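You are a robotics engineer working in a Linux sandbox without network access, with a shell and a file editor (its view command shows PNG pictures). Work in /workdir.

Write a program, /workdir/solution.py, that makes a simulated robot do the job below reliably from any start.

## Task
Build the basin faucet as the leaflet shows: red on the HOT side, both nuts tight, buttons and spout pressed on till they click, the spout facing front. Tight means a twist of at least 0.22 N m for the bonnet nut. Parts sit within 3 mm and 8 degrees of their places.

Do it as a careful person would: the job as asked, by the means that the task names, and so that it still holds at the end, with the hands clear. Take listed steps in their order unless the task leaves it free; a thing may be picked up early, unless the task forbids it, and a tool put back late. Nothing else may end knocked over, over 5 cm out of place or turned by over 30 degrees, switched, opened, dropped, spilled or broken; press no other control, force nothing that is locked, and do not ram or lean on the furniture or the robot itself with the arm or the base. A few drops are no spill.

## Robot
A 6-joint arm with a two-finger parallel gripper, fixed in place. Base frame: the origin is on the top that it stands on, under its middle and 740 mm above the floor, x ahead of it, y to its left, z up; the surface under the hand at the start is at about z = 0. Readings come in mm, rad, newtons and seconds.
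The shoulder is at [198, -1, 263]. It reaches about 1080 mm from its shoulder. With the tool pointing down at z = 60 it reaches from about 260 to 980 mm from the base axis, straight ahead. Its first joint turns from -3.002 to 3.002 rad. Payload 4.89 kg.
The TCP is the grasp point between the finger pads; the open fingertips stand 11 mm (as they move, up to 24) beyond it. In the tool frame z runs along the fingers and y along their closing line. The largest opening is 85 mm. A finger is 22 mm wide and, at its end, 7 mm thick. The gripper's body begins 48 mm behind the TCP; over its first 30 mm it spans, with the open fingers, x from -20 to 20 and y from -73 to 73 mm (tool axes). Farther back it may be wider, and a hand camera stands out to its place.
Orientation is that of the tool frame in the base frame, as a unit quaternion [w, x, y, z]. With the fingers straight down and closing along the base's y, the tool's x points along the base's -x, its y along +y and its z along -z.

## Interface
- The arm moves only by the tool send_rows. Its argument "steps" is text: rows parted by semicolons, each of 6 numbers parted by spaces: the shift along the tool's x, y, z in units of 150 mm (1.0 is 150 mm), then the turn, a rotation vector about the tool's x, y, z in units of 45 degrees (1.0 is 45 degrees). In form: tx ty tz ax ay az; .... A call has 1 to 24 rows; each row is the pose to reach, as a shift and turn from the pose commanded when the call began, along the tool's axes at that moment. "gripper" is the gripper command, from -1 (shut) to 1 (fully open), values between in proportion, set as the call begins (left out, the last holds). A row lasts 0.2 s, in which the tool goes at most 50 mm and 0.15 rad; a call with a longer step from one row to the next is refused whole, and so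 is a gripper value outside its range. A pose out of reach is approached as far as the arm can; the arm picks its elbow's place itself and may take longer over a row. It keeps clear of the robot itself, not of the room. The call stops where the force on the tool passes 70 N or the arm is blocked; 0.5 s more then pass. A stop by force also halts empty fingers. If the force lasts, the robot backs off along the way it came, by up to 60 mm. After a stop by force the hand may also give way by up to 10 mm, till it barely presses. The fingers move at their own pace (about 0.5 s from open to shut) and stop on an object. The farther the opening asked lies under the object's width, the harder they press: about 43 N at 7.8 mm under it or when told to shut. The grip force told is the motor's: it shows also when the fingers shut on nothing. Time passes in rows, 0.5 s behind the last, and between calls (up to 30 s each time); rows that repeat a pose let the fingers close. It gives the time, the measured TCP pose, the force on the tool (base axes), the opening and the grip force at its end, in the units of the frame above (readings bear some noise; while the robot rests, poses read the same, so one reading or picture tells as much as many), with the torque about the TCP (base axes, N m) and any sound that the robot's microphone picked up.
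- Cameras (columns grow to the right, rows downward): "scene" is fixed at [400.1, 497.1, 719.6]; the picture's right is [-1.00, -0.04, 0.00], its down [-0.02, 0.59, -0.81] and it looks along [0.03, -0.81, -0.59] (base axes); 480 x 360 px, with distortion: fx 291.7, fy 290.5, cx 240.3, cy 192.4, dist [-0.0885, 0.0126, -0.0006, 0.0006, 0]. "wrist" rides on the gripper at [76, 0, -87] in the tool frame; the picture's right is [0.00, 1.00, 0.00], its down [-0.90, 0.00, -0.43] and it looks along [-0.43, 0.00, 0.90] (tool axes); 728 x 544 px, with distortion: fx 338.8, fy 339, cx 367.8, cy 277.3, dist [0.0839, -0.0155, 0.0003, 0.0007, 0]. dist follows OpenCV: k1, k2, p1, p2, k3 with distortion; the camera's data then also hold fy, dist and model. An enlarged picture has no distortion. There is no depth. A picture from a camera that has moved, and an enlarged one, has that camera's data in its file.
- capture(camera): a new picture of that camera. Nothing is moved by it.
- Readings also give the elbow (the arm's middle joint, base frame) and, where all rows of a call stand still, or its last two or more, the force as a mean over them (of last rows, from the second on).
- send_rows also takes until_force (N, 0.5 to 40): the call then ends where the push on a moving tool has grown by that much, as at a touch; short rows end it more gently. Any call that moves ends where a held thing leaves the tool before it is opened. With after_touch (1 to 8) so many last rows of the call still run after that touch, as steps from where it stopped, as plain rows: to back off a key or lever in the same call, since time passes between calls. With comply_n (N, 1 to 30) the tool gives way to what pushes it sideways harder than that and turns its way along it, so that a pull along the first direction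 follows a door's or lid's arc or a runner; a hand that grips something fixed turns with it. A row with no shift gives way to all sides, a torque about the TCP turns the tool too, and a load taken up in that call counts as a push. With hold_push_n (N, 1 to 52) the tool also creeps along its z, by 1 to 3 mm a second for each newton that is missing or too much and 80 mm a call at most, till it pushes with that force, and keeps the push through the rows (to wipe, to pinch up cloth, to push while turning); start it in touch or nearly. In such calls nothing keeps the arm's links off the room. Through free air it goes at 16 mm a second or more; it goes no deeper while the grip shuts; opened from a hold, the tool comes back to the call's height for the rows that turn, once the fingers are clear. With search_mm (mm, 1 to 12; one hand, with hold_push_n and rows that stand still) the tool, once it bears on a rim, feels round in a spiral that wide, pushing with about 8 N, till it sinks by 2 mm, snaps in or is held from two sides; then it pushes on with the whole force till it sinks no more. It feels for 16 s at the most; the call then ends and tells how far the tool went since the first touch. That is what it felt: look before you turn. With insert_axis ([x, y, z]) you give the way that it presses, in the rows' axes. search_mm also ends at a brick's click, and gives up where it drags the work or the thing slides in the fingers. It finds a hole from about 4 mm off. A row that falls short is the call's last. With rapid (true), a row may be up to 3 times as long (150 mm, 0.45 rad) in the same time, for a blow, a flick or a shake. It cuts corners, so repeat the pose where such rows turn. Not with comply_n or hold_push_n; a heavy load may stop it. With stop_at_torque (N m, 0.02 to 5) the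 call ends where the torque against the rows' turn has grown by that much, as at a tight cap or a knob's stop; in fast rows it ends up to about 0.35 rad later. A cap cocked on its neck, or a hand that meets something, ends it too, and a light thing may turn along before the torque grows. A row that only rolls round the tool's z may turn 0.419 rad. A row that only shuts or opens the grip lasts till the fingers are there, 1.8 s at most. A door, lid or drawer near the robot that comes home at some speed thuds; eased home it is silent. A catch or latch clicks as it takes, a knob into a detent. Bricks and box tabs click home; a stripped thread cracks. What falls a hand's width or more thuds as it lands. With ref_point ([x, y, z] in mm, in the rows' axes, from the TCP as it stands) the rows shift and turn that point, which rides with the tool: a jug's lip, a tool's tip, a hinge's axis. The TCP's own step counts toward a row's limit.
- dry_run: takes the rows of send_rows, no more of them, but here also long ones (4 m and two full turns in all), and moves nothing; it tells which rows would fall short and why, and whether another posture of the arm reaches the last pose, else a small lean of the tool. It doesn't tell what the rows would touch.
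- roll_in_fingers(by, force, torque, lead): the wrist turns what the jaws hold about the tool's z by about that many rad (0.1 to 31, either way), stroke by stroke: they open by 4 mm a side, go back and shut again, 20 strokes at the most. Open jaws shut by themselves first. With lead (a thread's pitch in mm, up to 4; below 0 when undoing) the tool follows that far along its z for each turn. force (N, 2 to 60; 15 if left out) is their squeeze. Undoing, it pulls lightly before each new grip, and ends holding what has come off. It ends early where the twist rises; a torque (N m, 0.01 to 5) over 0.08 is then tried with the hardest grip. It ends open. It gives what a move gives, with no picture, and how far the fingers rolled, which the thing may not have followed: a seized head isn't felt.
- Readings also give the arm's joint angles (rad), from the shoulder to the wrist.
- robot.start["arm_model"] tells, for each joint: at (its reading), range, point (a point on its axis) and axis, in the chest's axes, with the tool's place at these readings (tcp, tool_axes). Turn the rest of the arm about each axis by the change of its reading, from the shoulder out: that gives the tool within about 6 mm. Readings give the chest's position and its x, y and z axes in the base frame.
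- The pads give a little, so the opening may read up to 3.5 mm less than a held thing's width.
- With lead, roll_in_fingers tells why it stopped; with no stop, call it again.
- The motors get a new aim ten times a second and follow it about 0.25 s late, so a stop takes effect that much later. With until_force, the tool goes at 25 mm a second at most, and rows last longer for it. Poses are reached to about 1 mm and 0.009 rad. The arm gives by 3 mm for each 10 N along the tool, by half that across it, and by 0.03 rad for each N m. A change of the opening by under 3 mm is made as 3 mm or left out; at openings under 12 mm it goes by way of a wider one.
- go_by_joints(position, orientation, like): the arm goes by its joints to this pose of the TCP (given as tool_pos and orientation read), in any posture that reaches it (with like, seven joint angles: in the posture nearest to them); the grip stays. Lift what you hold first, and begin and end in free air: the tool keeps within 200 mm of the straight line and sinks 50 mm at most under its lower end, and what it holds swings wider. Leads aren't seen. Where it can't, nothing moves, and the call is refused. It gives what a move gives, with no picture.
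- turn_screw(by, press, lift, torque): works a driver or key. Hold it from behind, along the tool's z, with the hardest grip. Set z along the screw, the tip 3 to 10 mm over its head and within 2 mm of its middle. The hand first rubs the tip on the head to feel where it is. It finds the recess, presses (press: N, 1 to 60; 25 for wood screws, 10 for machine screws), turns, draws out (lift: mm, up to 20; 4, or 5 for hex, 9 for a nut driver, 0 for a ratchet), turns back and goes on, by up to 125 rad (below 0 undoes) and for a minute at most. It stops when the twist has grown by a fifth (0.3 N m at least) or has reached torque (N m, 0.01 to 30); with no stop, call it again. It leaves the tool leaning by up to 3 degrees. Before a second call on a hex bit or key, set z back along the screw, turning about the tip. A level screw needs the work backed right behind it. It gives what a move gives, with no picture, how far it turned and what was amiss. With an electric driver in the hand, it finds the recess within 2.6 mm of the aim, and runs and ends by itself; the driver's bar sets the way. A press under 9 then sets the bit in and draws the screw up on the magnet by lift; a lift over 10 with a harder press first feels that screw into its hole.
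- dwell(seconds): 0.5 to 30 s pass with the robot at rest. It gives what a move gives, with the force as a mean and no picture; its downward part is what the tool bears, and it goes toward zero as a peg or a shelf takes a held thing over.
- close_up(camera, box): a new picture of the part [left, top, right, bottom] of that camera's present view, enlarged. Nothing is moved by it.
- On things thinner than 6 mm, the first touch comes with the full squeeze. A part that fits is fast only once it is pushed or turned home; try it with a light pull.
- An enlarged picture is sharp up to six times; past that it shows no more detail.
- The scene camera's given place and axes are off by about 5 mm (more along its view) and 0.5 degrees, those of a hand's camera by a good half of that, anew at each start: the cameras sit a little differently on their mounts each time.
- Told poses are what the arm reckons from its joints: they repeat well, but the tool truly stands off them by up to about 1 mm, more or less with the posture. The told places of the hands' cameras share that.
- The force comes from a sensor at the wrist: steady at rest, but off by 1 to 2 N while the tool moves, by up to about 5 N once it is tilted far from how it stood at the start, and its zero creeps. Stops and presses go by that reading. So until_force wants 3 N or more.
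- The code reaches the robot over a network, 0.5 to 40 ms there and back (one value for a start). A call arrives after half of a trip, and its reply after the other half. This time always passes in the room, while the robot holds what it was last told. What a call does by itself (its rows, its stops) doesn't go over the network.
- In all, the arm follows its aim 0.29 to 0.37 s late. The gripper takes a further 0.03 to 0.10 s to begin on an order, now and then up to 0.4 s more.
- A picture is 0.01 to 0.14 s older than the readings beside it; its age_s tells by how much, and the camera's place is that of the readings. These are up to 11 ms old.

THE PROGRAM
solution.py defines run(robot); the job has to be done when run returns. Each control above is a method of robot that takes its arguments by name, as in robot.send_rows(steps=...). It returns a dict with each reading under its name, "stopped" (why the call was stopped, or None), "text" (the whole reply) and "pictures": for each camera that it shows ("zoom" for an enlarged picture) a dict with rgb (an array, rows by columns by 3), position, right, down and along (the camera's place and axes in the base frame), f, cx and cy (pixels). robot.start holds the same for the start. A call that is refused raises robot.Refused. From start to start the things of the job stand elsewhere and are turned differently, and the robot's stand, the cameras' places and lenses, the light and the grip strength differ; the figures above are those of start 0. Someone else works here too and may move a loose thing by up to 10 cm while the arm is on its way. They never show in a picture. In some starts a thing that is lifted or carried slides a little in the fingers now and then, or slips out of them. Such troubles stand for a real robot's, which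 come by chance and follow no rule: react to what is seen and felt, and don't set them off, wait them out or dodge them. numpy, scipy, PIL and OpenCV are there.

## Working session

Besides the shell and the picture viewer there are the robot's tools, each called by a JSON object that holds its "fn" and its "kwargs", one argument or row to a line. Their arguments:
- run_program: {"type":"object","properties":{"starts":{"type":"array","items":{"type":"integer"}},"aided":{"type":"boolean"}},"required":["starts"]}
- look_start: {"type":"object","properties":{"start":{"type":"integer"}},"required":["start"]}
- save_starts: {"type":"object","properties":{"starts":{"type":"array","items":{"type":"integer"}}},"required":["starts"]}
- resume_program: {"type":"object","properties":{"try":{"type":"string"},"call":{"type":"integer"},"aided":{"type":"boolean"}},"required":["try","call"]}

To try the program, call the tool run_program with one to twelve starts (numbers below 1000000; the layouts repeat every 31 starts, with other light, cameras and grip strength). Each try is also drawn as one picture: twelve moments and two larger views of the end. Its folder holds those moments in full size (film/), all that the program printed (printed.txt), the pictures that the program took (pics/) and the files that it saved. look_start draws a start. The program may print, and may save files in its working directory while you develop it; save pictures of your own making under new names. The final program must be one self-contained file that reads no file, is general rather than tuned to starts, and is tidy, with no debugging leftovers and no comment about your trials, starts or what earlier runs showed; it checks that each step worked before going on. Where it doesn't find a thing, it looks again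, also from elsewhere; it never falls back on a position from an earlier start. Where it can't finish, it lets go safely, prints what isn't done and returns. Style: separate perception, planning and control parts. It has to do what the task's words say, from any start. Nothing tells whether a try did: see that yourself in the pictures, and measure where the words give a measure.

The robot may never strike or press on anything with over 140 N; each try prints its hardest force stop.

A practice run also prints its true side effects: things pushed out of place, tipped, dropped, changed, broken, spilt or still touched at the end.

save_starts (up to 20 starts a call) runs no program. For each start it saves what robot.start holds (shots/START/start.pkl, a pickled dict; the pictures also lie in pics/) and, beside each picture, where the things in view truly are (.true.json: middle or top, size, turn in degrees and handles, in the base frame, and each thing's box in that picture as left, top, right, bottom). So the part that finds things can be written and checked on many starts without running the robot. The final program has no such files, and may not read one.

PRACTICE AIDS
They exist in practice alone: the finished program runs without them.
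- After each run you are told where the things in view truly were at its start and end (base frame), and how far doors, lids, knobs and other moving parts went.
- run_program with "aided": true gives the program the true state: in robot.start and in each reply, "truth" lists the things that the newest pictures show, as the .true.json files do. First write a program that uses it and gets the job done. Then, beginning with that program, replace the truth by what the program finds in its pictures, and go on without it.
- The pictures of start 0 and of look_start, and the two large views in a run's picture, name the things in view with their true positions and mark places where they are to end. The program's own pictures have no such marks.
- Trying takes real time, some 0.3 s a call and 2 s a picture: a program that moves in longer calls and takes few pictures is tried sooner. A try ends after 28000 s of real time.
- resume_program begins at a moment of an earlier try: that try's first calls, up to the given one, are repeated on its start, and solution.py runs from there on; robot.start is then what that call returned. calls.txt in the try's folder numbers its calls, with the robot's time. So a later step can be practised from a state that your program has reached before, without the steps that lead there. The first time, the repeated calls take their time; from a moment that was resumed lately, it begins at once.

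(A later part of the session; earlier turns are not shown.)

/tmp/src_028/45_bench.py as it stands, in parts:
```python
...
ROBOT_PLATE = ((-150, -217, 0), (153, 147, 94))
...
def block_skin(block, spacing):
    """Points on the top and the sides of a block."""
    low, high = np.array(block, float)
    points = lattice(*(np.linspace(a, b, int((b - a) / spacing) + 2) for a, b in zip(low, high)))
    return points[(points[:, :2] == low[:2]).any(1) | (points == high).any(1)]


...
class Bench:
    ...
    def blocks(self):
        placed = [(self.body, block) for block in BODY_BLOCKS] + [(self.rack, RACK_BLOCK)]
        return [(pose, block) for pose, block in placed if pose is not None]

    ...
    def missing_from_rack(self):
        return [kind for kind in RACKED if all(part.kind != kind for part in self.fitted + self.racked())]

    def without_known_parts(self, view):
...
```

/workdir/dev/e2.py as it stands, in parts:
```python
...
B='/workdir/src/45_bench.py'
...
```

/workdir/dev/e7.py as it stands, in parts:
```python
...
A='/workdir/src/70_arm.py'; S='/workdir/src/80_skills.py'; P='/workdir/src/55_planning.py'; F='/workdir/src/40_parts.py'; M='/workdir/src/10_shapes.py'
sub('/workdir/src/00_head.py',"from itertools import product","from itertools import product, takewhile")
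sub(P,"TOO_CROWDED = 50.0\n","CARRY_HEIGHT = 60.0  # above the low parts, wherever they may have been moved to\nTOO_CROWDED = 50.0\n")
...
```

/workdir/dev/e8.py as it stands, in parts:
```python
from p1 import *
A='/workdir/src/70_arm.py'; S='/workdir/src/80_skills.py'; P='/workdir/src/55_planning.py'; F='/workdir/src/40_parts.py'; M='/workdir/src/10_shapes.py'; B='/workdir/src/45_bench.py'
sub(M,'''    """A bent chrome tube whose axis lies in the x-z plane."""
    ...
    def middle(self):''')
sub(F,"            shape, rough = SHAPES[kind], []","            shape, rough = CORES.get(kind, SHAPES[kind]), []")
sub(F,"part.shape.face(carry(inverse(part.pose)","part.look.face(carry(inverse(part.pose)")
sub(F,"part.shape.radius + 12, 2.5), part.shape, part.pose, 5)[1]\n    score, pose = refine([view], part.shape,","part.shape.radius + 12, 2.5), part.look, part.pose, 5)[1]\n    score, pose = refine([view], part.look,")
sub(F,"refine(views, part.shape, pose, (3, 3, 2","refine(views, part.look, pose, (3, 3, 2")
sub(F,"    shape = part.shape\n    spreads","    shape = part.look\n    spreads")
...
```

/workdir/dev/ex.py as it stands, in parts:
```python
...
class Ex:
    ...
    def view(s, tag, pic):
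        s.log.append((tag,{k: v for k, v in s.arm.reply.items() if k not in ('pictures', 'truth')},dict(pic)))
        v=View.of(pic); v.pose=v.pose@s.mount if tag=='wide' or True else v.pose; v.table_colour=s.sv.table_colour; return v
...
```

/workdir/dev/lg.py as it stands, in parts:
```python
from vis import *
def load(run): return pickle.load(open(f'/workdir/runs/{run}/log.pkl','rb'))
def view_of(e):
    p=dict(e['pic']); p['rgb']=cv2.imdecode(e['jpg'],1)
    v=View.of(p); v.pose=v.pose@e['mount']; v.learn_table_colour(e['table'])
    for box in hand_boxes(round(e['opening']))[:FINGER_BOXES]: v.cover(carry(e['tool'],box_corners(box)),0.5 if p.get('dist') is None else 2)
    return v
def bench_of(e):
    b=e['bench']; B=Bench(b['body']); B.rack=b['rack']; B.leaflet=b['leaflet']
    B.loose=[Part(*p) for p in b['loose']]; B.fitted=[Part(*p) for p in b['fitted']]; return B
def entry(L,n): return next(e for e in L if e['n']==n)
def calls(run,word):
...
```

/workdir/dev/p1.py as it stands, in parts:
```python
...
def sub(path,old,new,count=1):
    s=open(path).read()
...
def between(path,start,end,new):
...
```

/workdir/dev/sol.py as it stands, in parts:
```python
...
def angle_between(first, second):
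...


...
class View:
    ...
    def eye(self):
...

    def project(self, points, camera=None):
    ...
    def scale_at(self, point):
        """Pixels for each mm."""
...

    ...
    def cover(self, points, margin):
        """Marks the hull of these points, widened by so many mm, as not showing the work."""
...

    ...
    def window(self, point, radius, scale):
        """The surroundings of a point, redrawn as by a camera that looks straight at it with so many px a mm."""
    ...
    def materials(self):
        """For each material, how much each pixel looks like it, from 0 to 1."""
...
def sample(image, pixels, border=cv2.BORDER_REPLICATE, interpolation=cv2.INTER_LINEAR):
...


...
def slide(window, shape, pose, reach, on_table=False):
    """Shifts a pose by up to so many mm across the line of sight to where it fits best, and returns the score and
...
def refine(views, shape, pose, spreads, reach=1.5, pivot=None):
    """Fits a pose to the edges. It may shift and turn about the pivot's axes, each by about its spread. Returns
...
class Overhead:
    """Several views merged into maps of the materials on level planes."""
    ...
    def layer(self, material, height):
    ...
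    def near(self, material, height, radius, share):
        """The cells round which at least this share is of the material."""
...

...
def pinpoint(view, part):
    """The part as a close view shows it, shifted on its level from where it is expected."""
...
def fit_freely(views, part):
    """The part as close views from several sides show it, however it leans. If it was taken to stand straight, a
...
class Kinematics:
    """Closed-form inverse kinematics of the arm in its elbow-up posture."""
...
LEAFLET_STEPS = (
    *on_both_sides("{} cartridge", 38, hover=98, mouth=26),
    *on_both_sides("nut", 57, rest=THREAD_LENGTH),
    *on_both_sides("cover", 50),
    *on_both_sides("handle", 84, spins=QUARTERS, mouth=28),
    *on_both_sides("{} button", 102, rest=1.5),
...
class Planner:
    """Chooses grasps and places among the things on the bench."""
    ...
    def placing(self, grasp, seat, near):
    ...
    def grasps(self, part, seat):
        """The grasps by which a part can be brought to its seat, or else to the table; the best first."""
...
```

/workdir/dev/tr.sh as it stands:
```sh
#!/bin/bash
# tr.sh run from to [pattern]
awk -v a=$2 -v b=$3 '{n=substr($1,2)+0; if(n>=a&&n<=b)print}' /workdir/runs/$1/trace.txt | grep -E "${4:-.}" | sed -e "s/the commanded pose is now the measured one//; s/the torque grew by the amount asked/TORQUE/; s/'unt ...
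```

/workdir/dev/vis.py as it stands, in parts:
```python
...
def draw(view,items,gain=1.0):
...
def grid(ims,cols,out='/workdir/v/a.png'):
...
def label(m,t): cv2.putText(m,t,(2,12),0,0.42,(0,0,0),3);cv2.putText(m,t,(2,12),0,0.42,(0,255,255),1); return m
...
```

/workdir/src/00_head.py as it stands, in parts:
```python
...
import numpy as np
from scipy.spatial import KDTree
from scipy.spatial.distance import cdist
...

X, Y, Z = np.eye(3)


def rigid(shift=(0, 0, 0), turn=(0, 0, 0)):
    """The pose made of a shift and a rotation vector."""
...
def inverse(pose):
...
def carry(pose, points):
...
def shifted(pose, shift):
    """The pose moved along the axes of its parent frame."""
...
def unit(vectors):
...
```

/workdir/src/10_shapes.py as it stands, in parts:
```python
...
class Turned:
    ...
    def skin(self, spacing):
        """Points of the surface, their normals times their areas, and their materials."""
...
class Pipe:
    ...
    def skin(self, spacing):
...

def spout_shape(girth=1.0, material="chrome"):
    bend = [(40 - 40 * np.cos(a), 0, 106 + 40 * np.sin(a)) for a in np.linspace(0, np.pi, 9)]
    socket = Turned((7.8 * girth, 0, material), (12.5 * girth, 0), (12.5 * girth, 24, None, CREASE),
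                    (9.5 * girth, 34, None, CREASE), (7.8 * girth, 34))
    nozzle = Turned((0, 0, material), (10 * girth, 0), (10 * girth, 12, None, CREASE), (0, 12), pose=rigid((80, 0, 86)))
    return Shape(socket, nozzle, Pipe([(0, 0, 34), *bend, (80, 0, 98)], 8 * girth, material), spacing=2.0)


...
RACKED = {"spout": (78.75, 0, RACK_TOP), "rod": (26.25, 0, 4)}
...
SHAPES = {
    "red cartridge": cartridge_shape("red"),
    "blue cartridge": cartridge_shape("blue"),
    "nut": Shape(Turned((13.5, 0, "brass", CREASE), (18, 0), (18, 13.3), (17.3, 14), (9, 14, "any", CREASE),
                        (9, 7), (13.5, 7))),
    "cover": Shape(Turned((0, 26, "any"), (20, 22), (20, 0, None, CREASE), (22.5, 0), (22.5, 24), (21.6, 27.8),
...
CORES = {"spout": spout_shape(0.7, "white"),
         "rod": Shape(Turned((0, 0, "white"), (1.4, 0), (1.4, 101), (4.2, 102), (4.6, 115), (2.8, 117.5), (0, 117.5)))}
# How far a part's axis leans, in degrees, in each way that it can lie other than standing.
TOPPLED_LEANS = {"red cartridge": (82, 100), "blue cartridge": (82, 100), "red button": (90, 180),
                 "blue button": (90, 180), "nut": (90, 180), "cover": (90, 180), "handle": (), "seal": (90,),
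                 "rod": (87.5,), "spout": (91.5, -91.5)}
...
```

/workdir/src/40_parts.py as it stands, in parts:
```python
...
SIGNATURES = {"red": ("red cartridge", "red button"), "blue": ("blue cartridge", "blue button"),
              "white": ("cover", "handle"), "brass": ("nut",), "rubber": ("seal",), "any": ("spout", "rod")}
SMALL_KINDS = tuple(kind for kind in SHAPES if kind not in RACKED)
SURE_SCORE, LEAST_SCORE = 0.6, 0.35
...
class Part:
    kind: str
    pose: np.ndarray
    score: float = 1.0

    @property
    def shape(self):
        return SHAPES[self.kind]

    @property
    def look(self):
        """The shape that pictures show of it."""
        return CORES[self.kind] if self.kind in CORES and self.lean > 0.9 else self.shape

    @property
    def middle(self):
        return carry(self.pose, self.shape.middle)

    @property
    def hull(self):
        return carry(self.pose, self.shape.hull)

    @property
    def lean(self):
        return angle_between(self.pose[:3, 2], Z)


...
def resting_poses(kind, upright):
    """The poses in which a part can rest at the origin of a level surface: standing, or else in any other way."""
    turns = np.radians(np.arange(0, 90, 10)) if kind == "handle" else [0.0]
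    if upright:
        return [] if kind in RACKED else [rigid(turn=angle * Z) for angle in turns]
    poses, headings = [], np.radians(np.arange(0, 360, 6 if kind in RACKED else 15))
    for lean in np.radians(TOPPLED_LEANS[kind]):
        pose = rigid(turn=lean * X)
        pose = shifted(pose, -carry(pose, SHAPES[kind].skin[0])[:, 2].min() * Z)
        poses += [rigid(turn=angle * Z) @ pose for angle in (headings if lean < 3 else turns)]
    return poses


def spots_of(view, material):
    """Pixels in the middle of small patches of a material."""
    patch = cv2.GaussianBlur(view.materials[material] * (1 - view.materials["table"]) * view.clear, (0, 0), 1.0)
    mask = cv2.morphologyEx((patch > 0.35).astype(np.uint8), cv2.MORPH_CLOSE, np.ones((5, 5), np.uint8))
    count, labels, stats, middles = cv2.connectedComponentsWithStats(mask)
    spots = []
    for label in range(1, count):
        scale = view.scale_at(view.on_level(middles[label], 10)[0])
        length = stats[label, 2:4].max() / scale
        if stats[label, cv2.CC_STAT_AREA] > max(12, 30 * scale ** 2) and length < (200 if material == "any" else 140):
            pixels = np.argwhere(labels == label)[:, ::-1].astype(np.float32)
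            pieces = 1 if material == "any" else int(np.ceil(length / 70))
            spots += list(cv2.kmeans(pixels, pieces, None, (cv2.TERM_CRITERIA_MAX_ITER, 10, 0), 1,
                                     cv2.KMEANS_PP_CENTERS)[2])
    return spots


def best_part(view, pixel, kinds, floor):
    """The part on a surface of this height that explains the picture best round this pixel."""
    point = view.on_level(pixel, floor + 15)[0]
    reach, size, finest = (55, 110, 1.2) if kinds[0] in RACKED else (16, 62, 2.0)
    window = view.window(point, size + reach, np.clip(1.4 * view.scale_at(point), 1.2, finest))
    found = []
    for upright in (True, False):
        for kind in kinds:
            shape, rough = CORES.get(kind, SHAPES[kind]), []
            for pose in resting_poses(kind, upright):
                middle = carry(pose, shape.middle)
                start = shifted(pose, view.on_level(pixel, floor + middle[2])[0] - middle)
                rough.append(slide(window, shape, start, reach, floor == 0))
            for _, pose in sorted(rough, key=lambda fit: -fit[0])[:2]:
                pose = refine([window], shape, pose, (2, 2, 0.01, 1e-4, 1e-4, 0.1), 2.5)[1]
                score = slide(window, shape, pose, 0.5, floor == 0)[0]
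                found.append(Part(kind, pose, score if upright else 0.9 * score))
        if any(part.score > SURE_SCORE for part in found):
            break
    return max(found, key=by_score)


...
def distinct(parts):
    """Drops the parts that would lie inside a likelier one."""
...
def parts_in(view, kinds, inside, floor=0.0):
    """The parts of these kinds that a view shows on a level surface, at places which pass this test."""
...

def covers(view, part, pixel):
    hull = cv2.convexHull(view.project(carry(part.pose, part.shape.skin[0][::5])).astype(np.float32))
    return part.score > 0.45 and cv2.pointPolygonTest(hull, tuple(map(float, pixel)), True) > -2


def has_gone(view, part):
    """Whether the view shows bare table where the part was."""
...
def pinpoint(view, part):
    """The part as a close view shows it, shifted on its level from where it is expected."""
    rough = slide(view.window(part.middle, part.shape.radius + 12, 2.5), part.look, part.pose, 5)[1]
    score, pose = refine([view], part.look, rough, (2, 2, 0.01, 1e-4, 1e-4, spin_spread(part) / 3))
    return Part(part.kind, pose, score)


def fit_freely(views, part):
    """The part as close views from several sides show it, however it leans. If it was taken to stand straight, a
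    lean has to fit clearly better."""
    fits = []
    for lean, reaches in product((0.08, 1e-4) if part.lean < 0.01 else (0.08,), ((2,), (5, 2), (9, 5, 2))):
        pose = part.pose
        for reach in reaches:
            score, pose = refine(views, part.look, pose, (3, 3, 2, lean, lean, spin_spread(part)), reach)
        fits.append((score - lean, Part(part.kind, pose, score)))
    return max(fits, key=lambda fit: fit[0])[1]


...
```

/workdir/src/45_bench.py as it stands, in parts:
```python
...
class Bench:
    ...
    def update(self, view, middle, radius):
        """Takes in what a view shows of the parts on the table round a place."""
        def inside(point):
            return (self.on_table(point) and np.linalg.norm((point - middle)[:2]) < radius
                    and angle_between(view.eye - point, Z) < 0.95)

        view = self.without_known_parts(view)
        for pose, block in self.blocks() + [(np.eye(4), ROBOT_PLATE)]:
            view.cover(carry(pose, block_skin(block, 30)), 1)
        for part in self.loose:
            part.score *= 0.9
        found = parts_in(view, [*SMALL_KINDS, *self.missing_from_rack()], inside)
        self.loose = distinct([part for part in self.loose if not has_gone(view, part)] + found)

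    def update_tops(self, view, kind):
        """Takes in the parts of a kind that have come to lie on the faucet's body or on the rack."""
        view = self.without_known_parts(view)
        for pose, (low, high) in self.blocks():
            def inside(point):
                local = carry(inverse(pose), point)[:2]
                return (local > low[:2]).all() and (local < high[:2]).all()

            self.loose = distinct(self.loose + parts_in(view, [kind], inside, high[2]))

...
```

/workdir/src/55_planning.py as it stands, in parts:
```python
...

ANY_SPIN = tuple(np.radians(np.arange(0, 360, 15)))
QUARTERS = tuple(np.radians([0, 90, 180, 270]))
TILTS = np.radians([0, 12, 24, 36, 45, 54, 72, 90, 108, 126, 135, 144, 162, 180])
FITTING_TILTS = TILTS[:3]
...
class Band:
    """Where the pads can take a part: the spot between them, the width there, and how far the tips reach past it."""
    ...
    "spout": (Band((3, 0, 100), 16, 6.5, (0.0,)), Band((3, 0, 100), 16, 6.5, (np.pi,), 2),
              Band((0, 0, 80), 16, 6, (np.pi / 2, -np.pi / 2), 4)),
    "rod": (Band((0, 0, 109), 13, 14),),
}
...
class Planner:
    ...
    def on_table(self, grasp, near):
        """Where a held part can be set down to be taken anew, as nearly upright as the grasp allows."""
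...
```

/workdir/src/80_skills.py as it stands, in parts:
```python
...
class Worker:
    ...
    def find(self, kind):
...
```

```bash
cd /workdir/dev; sed -n 75,95p ../src/30_overhead.py; cat > t19.py <<'E'
from lg import *
ims=[]
for run,kind,ns in (('030_start7','spout',(88,93,135)),('030_start1','rod',None),('030_start7','rod',None)):
    L=load(run); k=0
    for e in L:
        if not e['bench'] or e['pic'].get('dist') is None or ns and e['n'] not in ns: continue
        t=[x for x in e['truth'] or [] if kind in x['name'].split()[-1] and x['tilt']>40]
        if not t: continue
        v=view_of(e); c=np.array(t[0]['centre']); a=angle_between(v.eye-c,Z)
        if not ns and (a>1.0 or k>=3): continue
        k+=1; w=v.window(c,100,1.6)
        ims.append(np.vstack([label(draw(w,[]),f"{e['n']} {a:.2f}"),np.dstack([w.materials['white']*255]*3).astype(np.uint8)]))
grid(ims,6)
E
python t19.py
```

```text
        while len(found) < count and best.max() > 0:
            place = best.argmax()
            found.append((best[place] ** (1 / len(pattern)),
                          rigid(self.cells[tuple(places[place])], headings[scores[:, place].argmax()] * Z)))
            best[np.linalg.norm(places - places[place], axis=1) * self.cell < 120] = 0
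        return found

    def near(self, material, height, radius, share):
        """The cells round which at least this share is of the material."""
        size = int(2 * radius / self.cell) | 1
        return cv2.blur(self.layer(material, height), (size, size)) > share


def body_guesses(views):
    """Where the faucet's body may stand, judged from afar; the likeliest first."""
    overhead = Overhead(views, (0, 0), 1100, 8)
    distance = np.linalg.norm(overhead.cells, axis=-1)
    allowed = overhead.near("table", 10, 170, 0.25) & (distance > 250) & (distance < 1000)
    return [pose for _, pose in overhead.find(BODY_PATTERN, np.radians(np.arange(0, 180, 10)), allowed, 4)]
```

View /workdir/v/a.png

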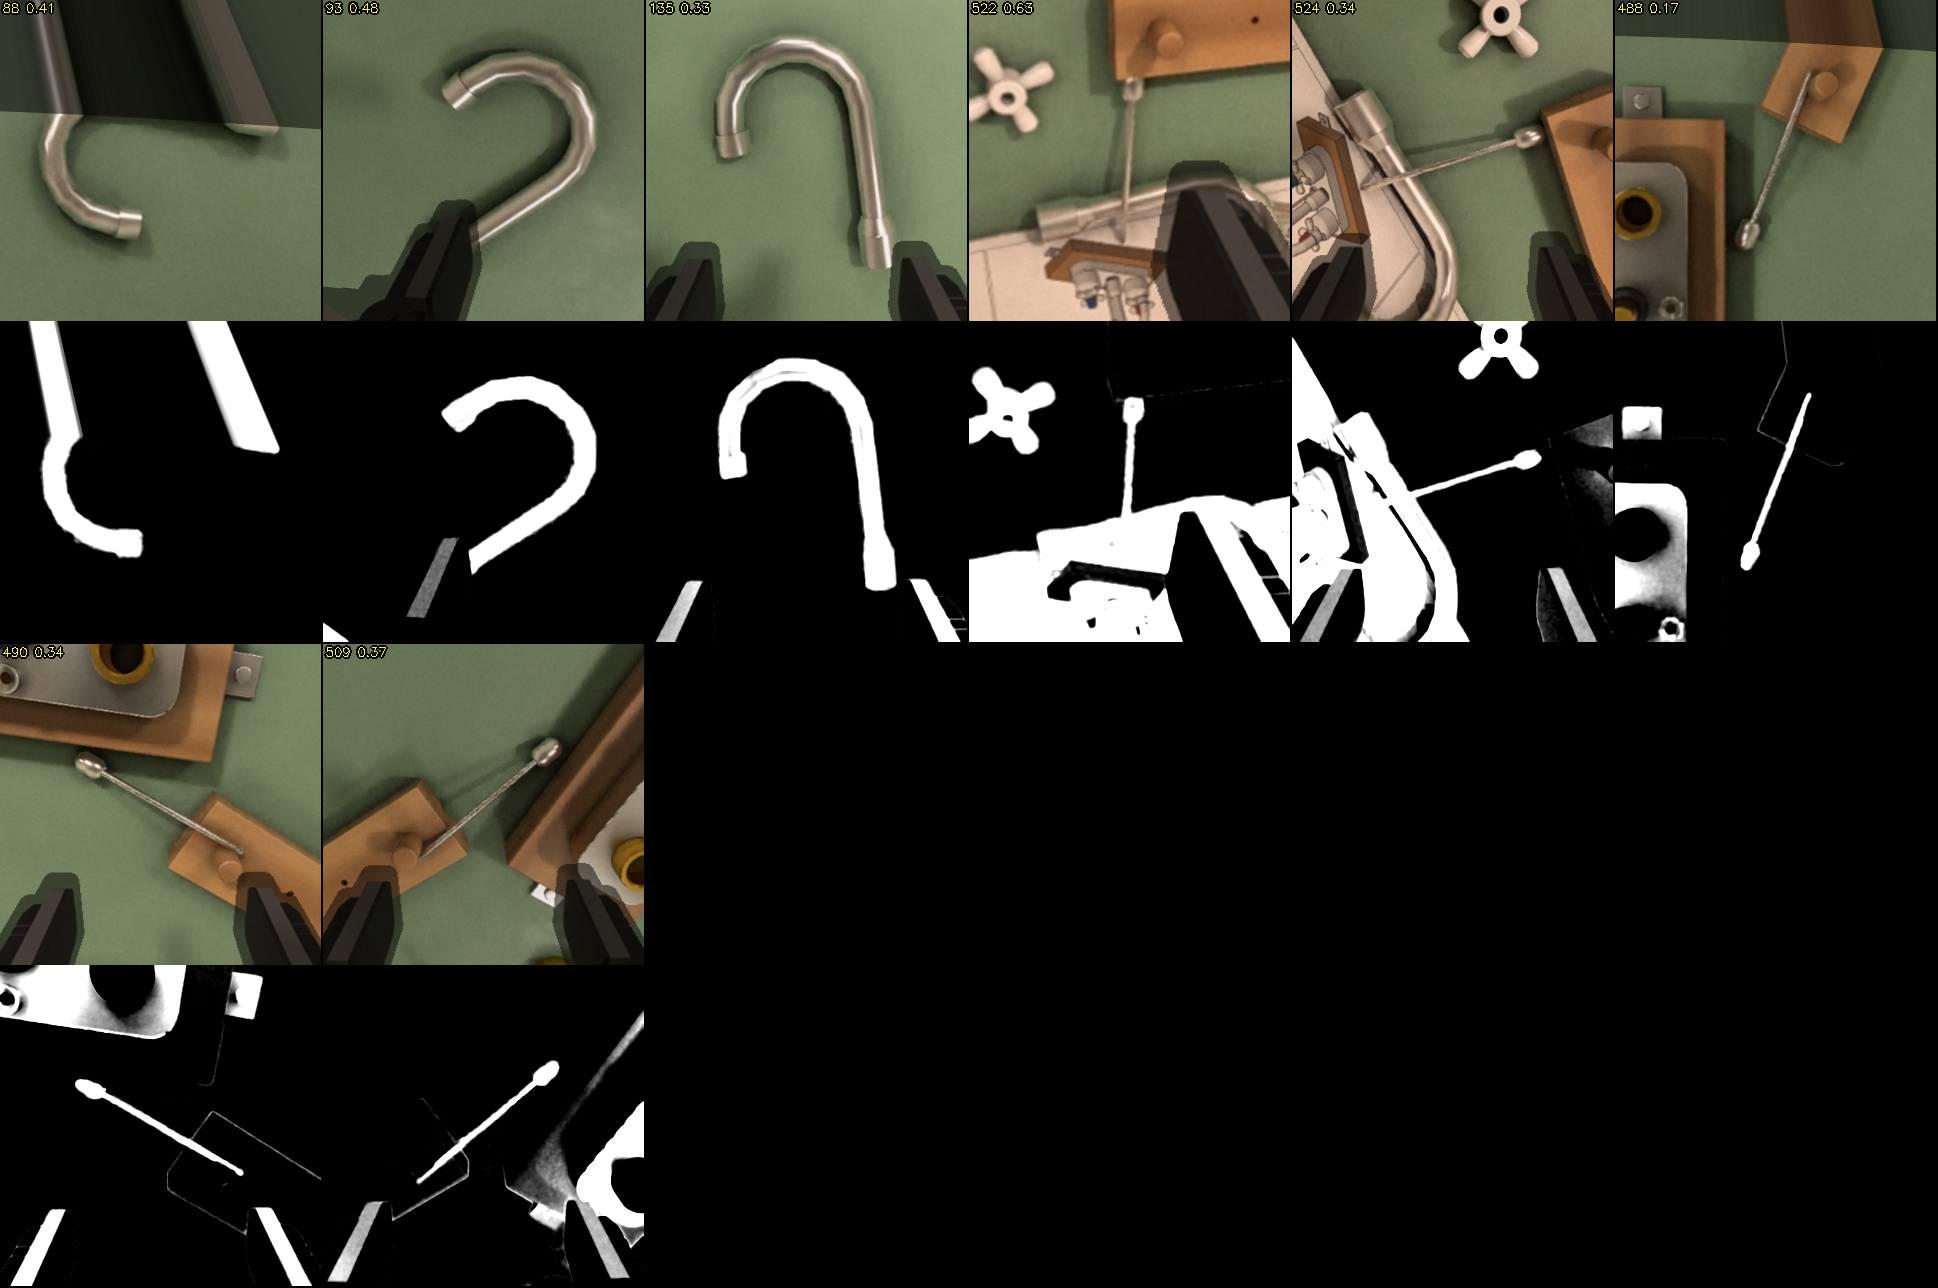

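```bash
cd /workdir/dev; cat > e9.py <<'E'
from p1 import *
A='/workdir/src/70_arm.py'; S='/workdir/src/80_skills.py'; P='/workdir/src/55_planning.py'; F='/workdir/src/40_parts.py'; M='/workdir/src/10_shapes.py'; B='/workdir/src/45_bench.py'
sub('/workdir/src/00_head.py',"from scipy.spatial import KDTree","from scipy.optimize import minimize\nfrom scipy.spatial import KDTree")
sub(M,'''def spout_shape(girth=1.0, material="chrome"):
    bend = [(40 - 40 * np.cos(a), 0, 106 + 40 * np.sin(a)) for a in np.linspace(0, np.pi, 9)]
''','''BEND = [(40 - 40 * np.cos(angle), 0, 106 + 40 * np.sin(angle)) for angle in np.linspace(0, np.pi, 9)]


def spout_shape(girth=1.0, material="chrome"):
''')
sub(M,"*bend, (80","*BEND, (80")
sub(M,"# How far a part's axis leans",'''# Points along their axes, each with the radius there.
SPINES = {"spout": np.array([(0, 0, z, 12.5 if z < 25 else 8) for z in (2, 4, 8, 14, 22, *range(36, 100, 10))]
                            + [(*point, 8) for point in BEND] + [(80, 0, z, 10) for z in (96, 92, 88)]),
          "rod": np.array([(0, 0, z, 2 if z < 100 else 6) for z in (2, *range(4, 99, 7), *range(103, 116, 2))])}
# How far a part's axis leans''')
sub(F,', "rubber": ("seal",), "any": ("spout", "rod")}\nSMALL_KINDS = tuple(kind for kind in SHAPES if kind not in RACKED)',', "rubber": ("seal",)}')
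between(F,"        return [] if kind in RACKED else","def spots_of",'''        return [rigid(turn=angle * Z) for angle in turns]
    poses = []
    for lean in np.radians(TOPPLED_LEANS[kind]):
        pose = rigid(turn=lean * X)
        pose = shifted(pose, -carry(pose, SHAPES[kind].skin[0])[:, 2].min() * Z)
        poses += [rigid(turn=angle * Z) @ pose for angle in (ANY_SPIN if lean < 3 and kind not in RACKED else turns)]
    return poses


''')
sub(P,"ANY_SPIN = tuple(np.radians(np.arange(0, 360, 15)))\nQUARTERS = tuple(np.radians([0, 90, 180, 270]))\n","")
sub('/workdir/src/00_head.py',"X, Y, Z = np.eye(3)\n","X, Y, Z = np.eye(3)\nANY_SPIN = tuple(np.radians(np.arange(0, 360, 15)))\nQUARTERS = tuple(np.radians([0, 90, 180, 270]))\n")
sub(F,'length < (200 if material == "any" else 140):','length < 140:')
sub(F,'pieces = 1 if material == "any" else int(np.ceil(length / 70))','pieces = int(np.ceil(length / 70))')
sub(F,'''    reach, size, finest = (55, 110, 1.2) if kinds[0] in RACKED else (16, 62, 2.0)
    window = view.window(point, size + reach, np.clip(1.4 * view.scale_at(point), 1.2, finest))''','''    window = view.window(point, 78, np.clip(1.4 * view.scale_at(point), 1.2, 2.0))''')
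sub(F,"CORES.get(kind, SHAPES[kind]), []","SHAPES[kind], []")
sub(F,"slide(window, shape, start, reach, floor == 0)","slide(window, shape, start, 16, floor == 0)")
sub(F,"def covers(view",'''def streak(kind, pose, eye):
    """Points within the bright core of a lying spout or rod as seen from the eye, and points just off the part."""
    points, radii = carry(pose, SPINES[kind][:, :3]), SPINES[kind][:, 3:]
    along = unit(np.gradient(points, axis=0))
    aside = unit(np.cross(along, eye - points))
    ends = [points[[0, -1]] + beyond * along[[0, -1]] * [[-1], [1]] for beyond in (5, 6, 7)]
    return (np.vstack([points + share * radii * aside for share in (-0.45, 0.45)]),
            np.vstack([points + side * (radii + 1.5) * aside for side in (-1, 1)] + ends))


def lying_chrome(view, kind, middle, radius):
    """The likeliest place of the spout or the rod, lying about level round a place."""
    overhead, found = Overhead([view], middle, radius, 1.5), []
    allowed = (overhead.layer("white", 10) > 0.7) & ~overhead.near("white", 10, 14, 0.7)
    for pose in resting_poses(kind, False):
        pose = shifted(pose, -carry(pose, (0, 0, 108)) * [1, 1, 0])
        inside, outside = (points * [1, 1, 0] + 10 * Z for points in streak(kind, pose, 1e4 * Z))
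        pattern = (("white", inside), ("-white", outside))
        for score, place in overhead.find(pattern, np.radians(np.arange(0, 360, 2.5)), allowed):
            found.append(Part(kind, place @ pose, score ** 2))
    return max(found, key=by_score, default=None)


def trace_core(views, part, spreads):
    """A lying spout or rod, shifted and turned by about these spreads to where it runs along its bright core."""
    windows, pivot = [view.window(part.middle, part.shape.radius + 30, 1.5) for view in views], rigid(part.middle)

    def moved(change):
        return pivot @ rigid(*(change * spreads).reshape(2, 3)) @ inverse(pivot) @ part.pose

    def agreement(change, brights):
        shares = []
        for window, bright in zip(windows, brights):
            inside, outside = (sample(bright, window.project(points[None])).mean()
                               for points in streak(part.kind, moved(change), window.eye))
            shares.append(inside * (1 - outside))
        return np.mean(shares)

    change = np.zeros(6)
    for blur in (7, 3, 1):
        brights = [cv2.GaussianBlur(0.4 + (window.materials["white"] - 0.4) * window.clear, (0, 0), blur) for window in windows]
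        change = minimize(lambda trial: 0.003 * trial @ trial - agreement(trial, brights), change, method="Nelder-Mead",
                          options={"initial_simplex": change + 0.1 * blur * np.vstack([np.zeros(6), np.eye(6)]),
                                   "xatol": 0.02, "fatol": 1e-3}).x
    return Part(part.kind, moved(change), float(agreement(change, brights)))


def covers(view''')
sub(F,'''    rough = slide(view.window(part.middle, part.shape.radius + 12, 2.5), part.look''','''    if part.is_lying_chrome:
        return trace_core([view], part, np.array([4, 4, 0, 0, 0, 0.04]))
    rough = slide(view.window(part.middle, part.shape.radius + 12, 2.5), part.shape''')
sub(F,"score, pose = refine([view], part.look, rough","score, pose = refine([view], part.shape, rough")
sub(F,'''    lean has to fit clearly better."""
''','''    lean has to fit clearly better."""
    if part.is_lying_chrome:
        return trace_core(views, part, np.array([8, 8, 10, 0.2, 0.2, 0.1]))
''')
sub(F,"refine(views, part.look, pose, (3, 3, 2","refine(views, part.shape, pose, (3, 3, 2")
between(F,'''    @property
    def look(self):''','''    @property
    def middle''','''    @property
    def is_lying_chrome(self):
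        return self.kind in CORES and self.lean > 0.9

    @property
    def look(self):
        """The shape that pictures show of it."""
        return CORES[self.kind] if self.is_lying_chrome else self.shape

''')
between(B,"        view = self.without_known_parts(view)\n        for pose, block in self.blocks() + [","    def update_tops",'''        view = self.without_known_parts(view)
        found = [lying_chrome(view, kind, middle, radius) for kind in self.missing_from_rack()]
        found = [part for part in found if part and part.score > SURE_SCORE and self.on_table(part.middle)]
        for pose, block in self.blocks() + [(np.eye(4), ROBOT_PLATE)]:
            view.cover(carry(pose, block_skin(block, 30)), 1)
        for part in self.loose:
            part.score *= 0.9
        self.loose = distinct([part for part in self.loose if not has_gone(view, part)] + found + parts_in(view, SHAPES, inside))

''')
sub(P,'''              Band((0, 0, 80), 16, 6, (np.pi / 2, -np.pi / 2), 4)),
    "rod": (Band((0, 0, 109), 13, 14),),''','''              *(Band((0, 0, z), 16, 6, QUARTERS[1::2], 4) for z in (54, 66, 80))),
    "rod": (Band((0, 0, 109), 13, 14), *(Band((0, 0, z), 4, 5, drawback=4) for z in (80, 55))),''')
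E
python e9.py; ./mk.sh; cat > t18.py <<'E'
from lg import *
run=sys.argv[1]; kind=sys.argv[2]; L=load(run); ims=[]
for e in L:
    if not e['bench'] or e['pic'].get('dist') is None or not int(sys.argv[3])<=e['n']<=int(sys.argv[4]): continue
    t=[x for x in e['truth'] or [] if kind in x['name'].split()[-1] and x['tilt']>40]
    v=view_of(e); B=bench_of(e); B.loose=[p for p in B.loose if p.kind not in RACKED or p.lean<0.5 and p.kind!=kind]
    t0=time.time(); p=lying_chrome(B.without_known_parts(v),kind,v.eye,450)
    print(e['n'],[(x['centre'][:2],round(angle_between(v.eye-x['centre'],Z),2)) for x in t],p and (p.middle[:2].round().tolist(),round(float(p.score),2)),f'{time.time()-t0:.0f}s',flush=True)
E
(python t18.py 030_start7 spout 78 136; python t18.py 030_start7 rod 480 512 ) & python t18.py 030_start1 rod 515 570 > /tmp/b.txt; wait; cat /tmp/b.txt
```

```text
80 [([989.0, -253.0], 0.91)] ([563.0, -109.0], 0.47) 2s
82 [([989.0, -253.0], 0.98)] ([568.0, -110.0], 0.49) 1s
84 [([989.0, -253.0], 0.83)] ([522.0, -150.0], 0.47) 1s
86 [([989.0, -253.0], 0.85)] ([566.0, -143.0], 0.45) 1s
88 [([989.0, -253.0], 0.41)] ([1233.0, -411.0], 0.41) 1s
90 [([989.0, -253.0], 0.49)] ([989.0, -255.0], 0.89) 1s
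93 [([989.0, -253.0], 0.48)] ([989.0, -251.0], 0.76) 1s
115 [([512.0, 41.0], 0.33)] ([512.0, 41.0], 0.9) 1s
135 [([425.0, 63.0], 0.33)] ([425.0, 62.0], 0.89) 1s
488 [([630.0, -242.0], 0.17)] ([632.0, -245.0], 0.83) 1s
490 [([630.0, -242.0], 0.34)] ([631.0, -246.0], 0.86) 1s
509 [([630.0, -242.0], 0.37)] ([633.0, -240.0], 0.85) 1s
522 [([572.0, -410.0], 0.63)] ([573.0, -412.0], 0.63) 1s
524 [([572.0, -410.0], 0.34)] ([573.0, -414.0], 0.69) 1s
547 [([474.0, 77.0], 1.12)] ([557.0, -440.0], 0.53) 1s
568 [([474.0, 77.0], 1.12)] ([554.0, -441.0], 0.55) 1s
```

```bash
cd /workdir/dev; W=120 ./tr.sh 030_start7 486 497 | grep -v send | head; cat > t20.py <<'E'
from lg import *
ims=[]
for run,kind,wide,ns in (('030_start7','spout',93,(94,97,99)),('030_start7','spout',135,(136,138,140)),('030_start7','rod',490,(491,493,495)),('030_start1','rod',524,(525,527,529))):
    L=load(run); e=entry(L,wide); v=view_of(e); B=bench_of(e)
    p=lying_chrome(v,kind,v.eye,450); es=[x for x in L if x['n']>wide and x['pic'].get('dist') is None][:3]; vs=[view_of(x) for x in es]
    t=[x for x in e['truth'] or [] if kind in x['name'].split()[-1]][0]
    t0=time.time(); a=pinpoint(vs[0],p); b=fit_freely(vs,p)
    print(run,[x['n'] for x in es],t['centre'],t['tilt'],'| pin',a.middle.round(1),round(a.score,2),'| free',b.middle.round(1),round(np.degrees(b.lean),1),round(b.score,2),f'{time.time()-t0:.1f}s')
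    for w in vs: ims.append(draw(w.window(b.middle,95,2.2),[(b.look,b.pose)]))
    B.loose=[x for x in B.loose if x.kind!=kind]+[b]
    start=pickle.load(open(f"/workdir/shots/{run[9:]}/start.pkl",'rb')); K=Kinematics(start)
    t0=time.time(); pl=Planner(B,K,es[0]['tool'],b); seat=[s for s in LEAFLET_STEPS if s.kind==kind][0]
    for g in pl.grasps(b,seat)[:3]:
        q=pl.placing(g,seat,b.middle); print('   ',round(g.cost,1),round(np.degrees(np.pi-g.load.lean)),g.width,g.load.pose[:3,3].round(),q.on_seat,round(q.cost,1))
    print(f'{time.time()-t0:.1f}s')
grid(ims,6)
E
python t20.py
```

```text
[486 1062s] inspect lift rod 30 -> None 
[488 1063s] odd [('ft rod', (-80.8, 82.1), [-2.0, 38.0], 102, 20.0), (' spout', (124.4, -222.8), [-5.0, 27.0], 92, 154.0
[488 1063s] bench blue bu[72 89]0.72, handle[296 156]0.72, nut[-140 -134]0.71, handle[271 -20]0.69, red but[130 115]0.67
[488 1063s] search rod [ 550.67 -183.93 215.1 ] -> None (14.0s)
[490 1082s] truth [('ft rod', (-80.8, 82.1), -2.0, 102, 20.0)]
[490 1082s] odd [('ft rod', (-80.8, 82.1), [-2.0, 38.0], 102, 20.0), (' spout', (124.4, -222.8), [-5.0, 27.0], 92, 154.0
[490 1082s] bench blue bu[72 90]0.81, red but[131 116]0.78, nut[-182 -52]0.65, rod[-80 87]0.64 L88, red car[-264 9]0.57,
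[491 1082s] truth [('ft rod', (-80.8, 82.1), -2.0, 102, 20.0)]
[491 1082s] pinpoint -> rod@[-132.5 110.8 1.8] lean87.5 q0.73 
[493 1095s] truth [('ft rod', (-80.8, 82.1), -2.0, 102, 20.0)]
030_start7 [94, 97, 99] [989.0, -253.0, 11.0] 92 | pin [ 988.9 -251.5   11.1] 0.79 | free [ 988.5 -253.3   16.2] 94.9 0.9 0.3s
    41.6 72 16 [51. -0. 35.] False 26.9
    41.6 72 16 [63. -0. 39.] False 26.9
    41.7 72 16 [-51.   0.  35.] False 26.9
1.9s
030_start7 [136, 138, 140] [425.0, 63.0, 11.0] 92 | pin [425.   62.4  11.1] 0.91 | free [424.3  62.2  14.5] 96.4 0.97 0.3s
    40.9 72 16 [-51.   0.  35.] False 26.9
    41.0 72 16 [-63.   0.  39.] False 26.9
    41.2 72 16 [51. -0. 35.] False 26.9
5.8s
030_start7 [491, 493, 495] [630.0, -242.0, 18.0] 102 | pin [ 629.  -247.3    4.5] 0.84 | free [ 629.3 -242.1   20.7] 101.6 0.9 0.3s
    43.4 72 4 [52. -0. 37.] False 28.0
    43.4 72 4 [46.  0. 37.] False 28.0
    43.6 72 4 [-46.   0.  37.] False 28.0
7.5s
030_start1 [525, 527, 529] [572.0, -410.0, 15.0] 99 | pin [ 576.  -411.2    4.5] 0.7 | free [ 571.6 -411.2   17.4] 97.8 0.73 0.3s
    11.3 45 4 [51.  0. 76.] True 0.0
    11.5 45 4 [33.  0. 58.] True 0.2
    11.6 45 4 [39.  0. 58.] True 0.2
1.6s
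```

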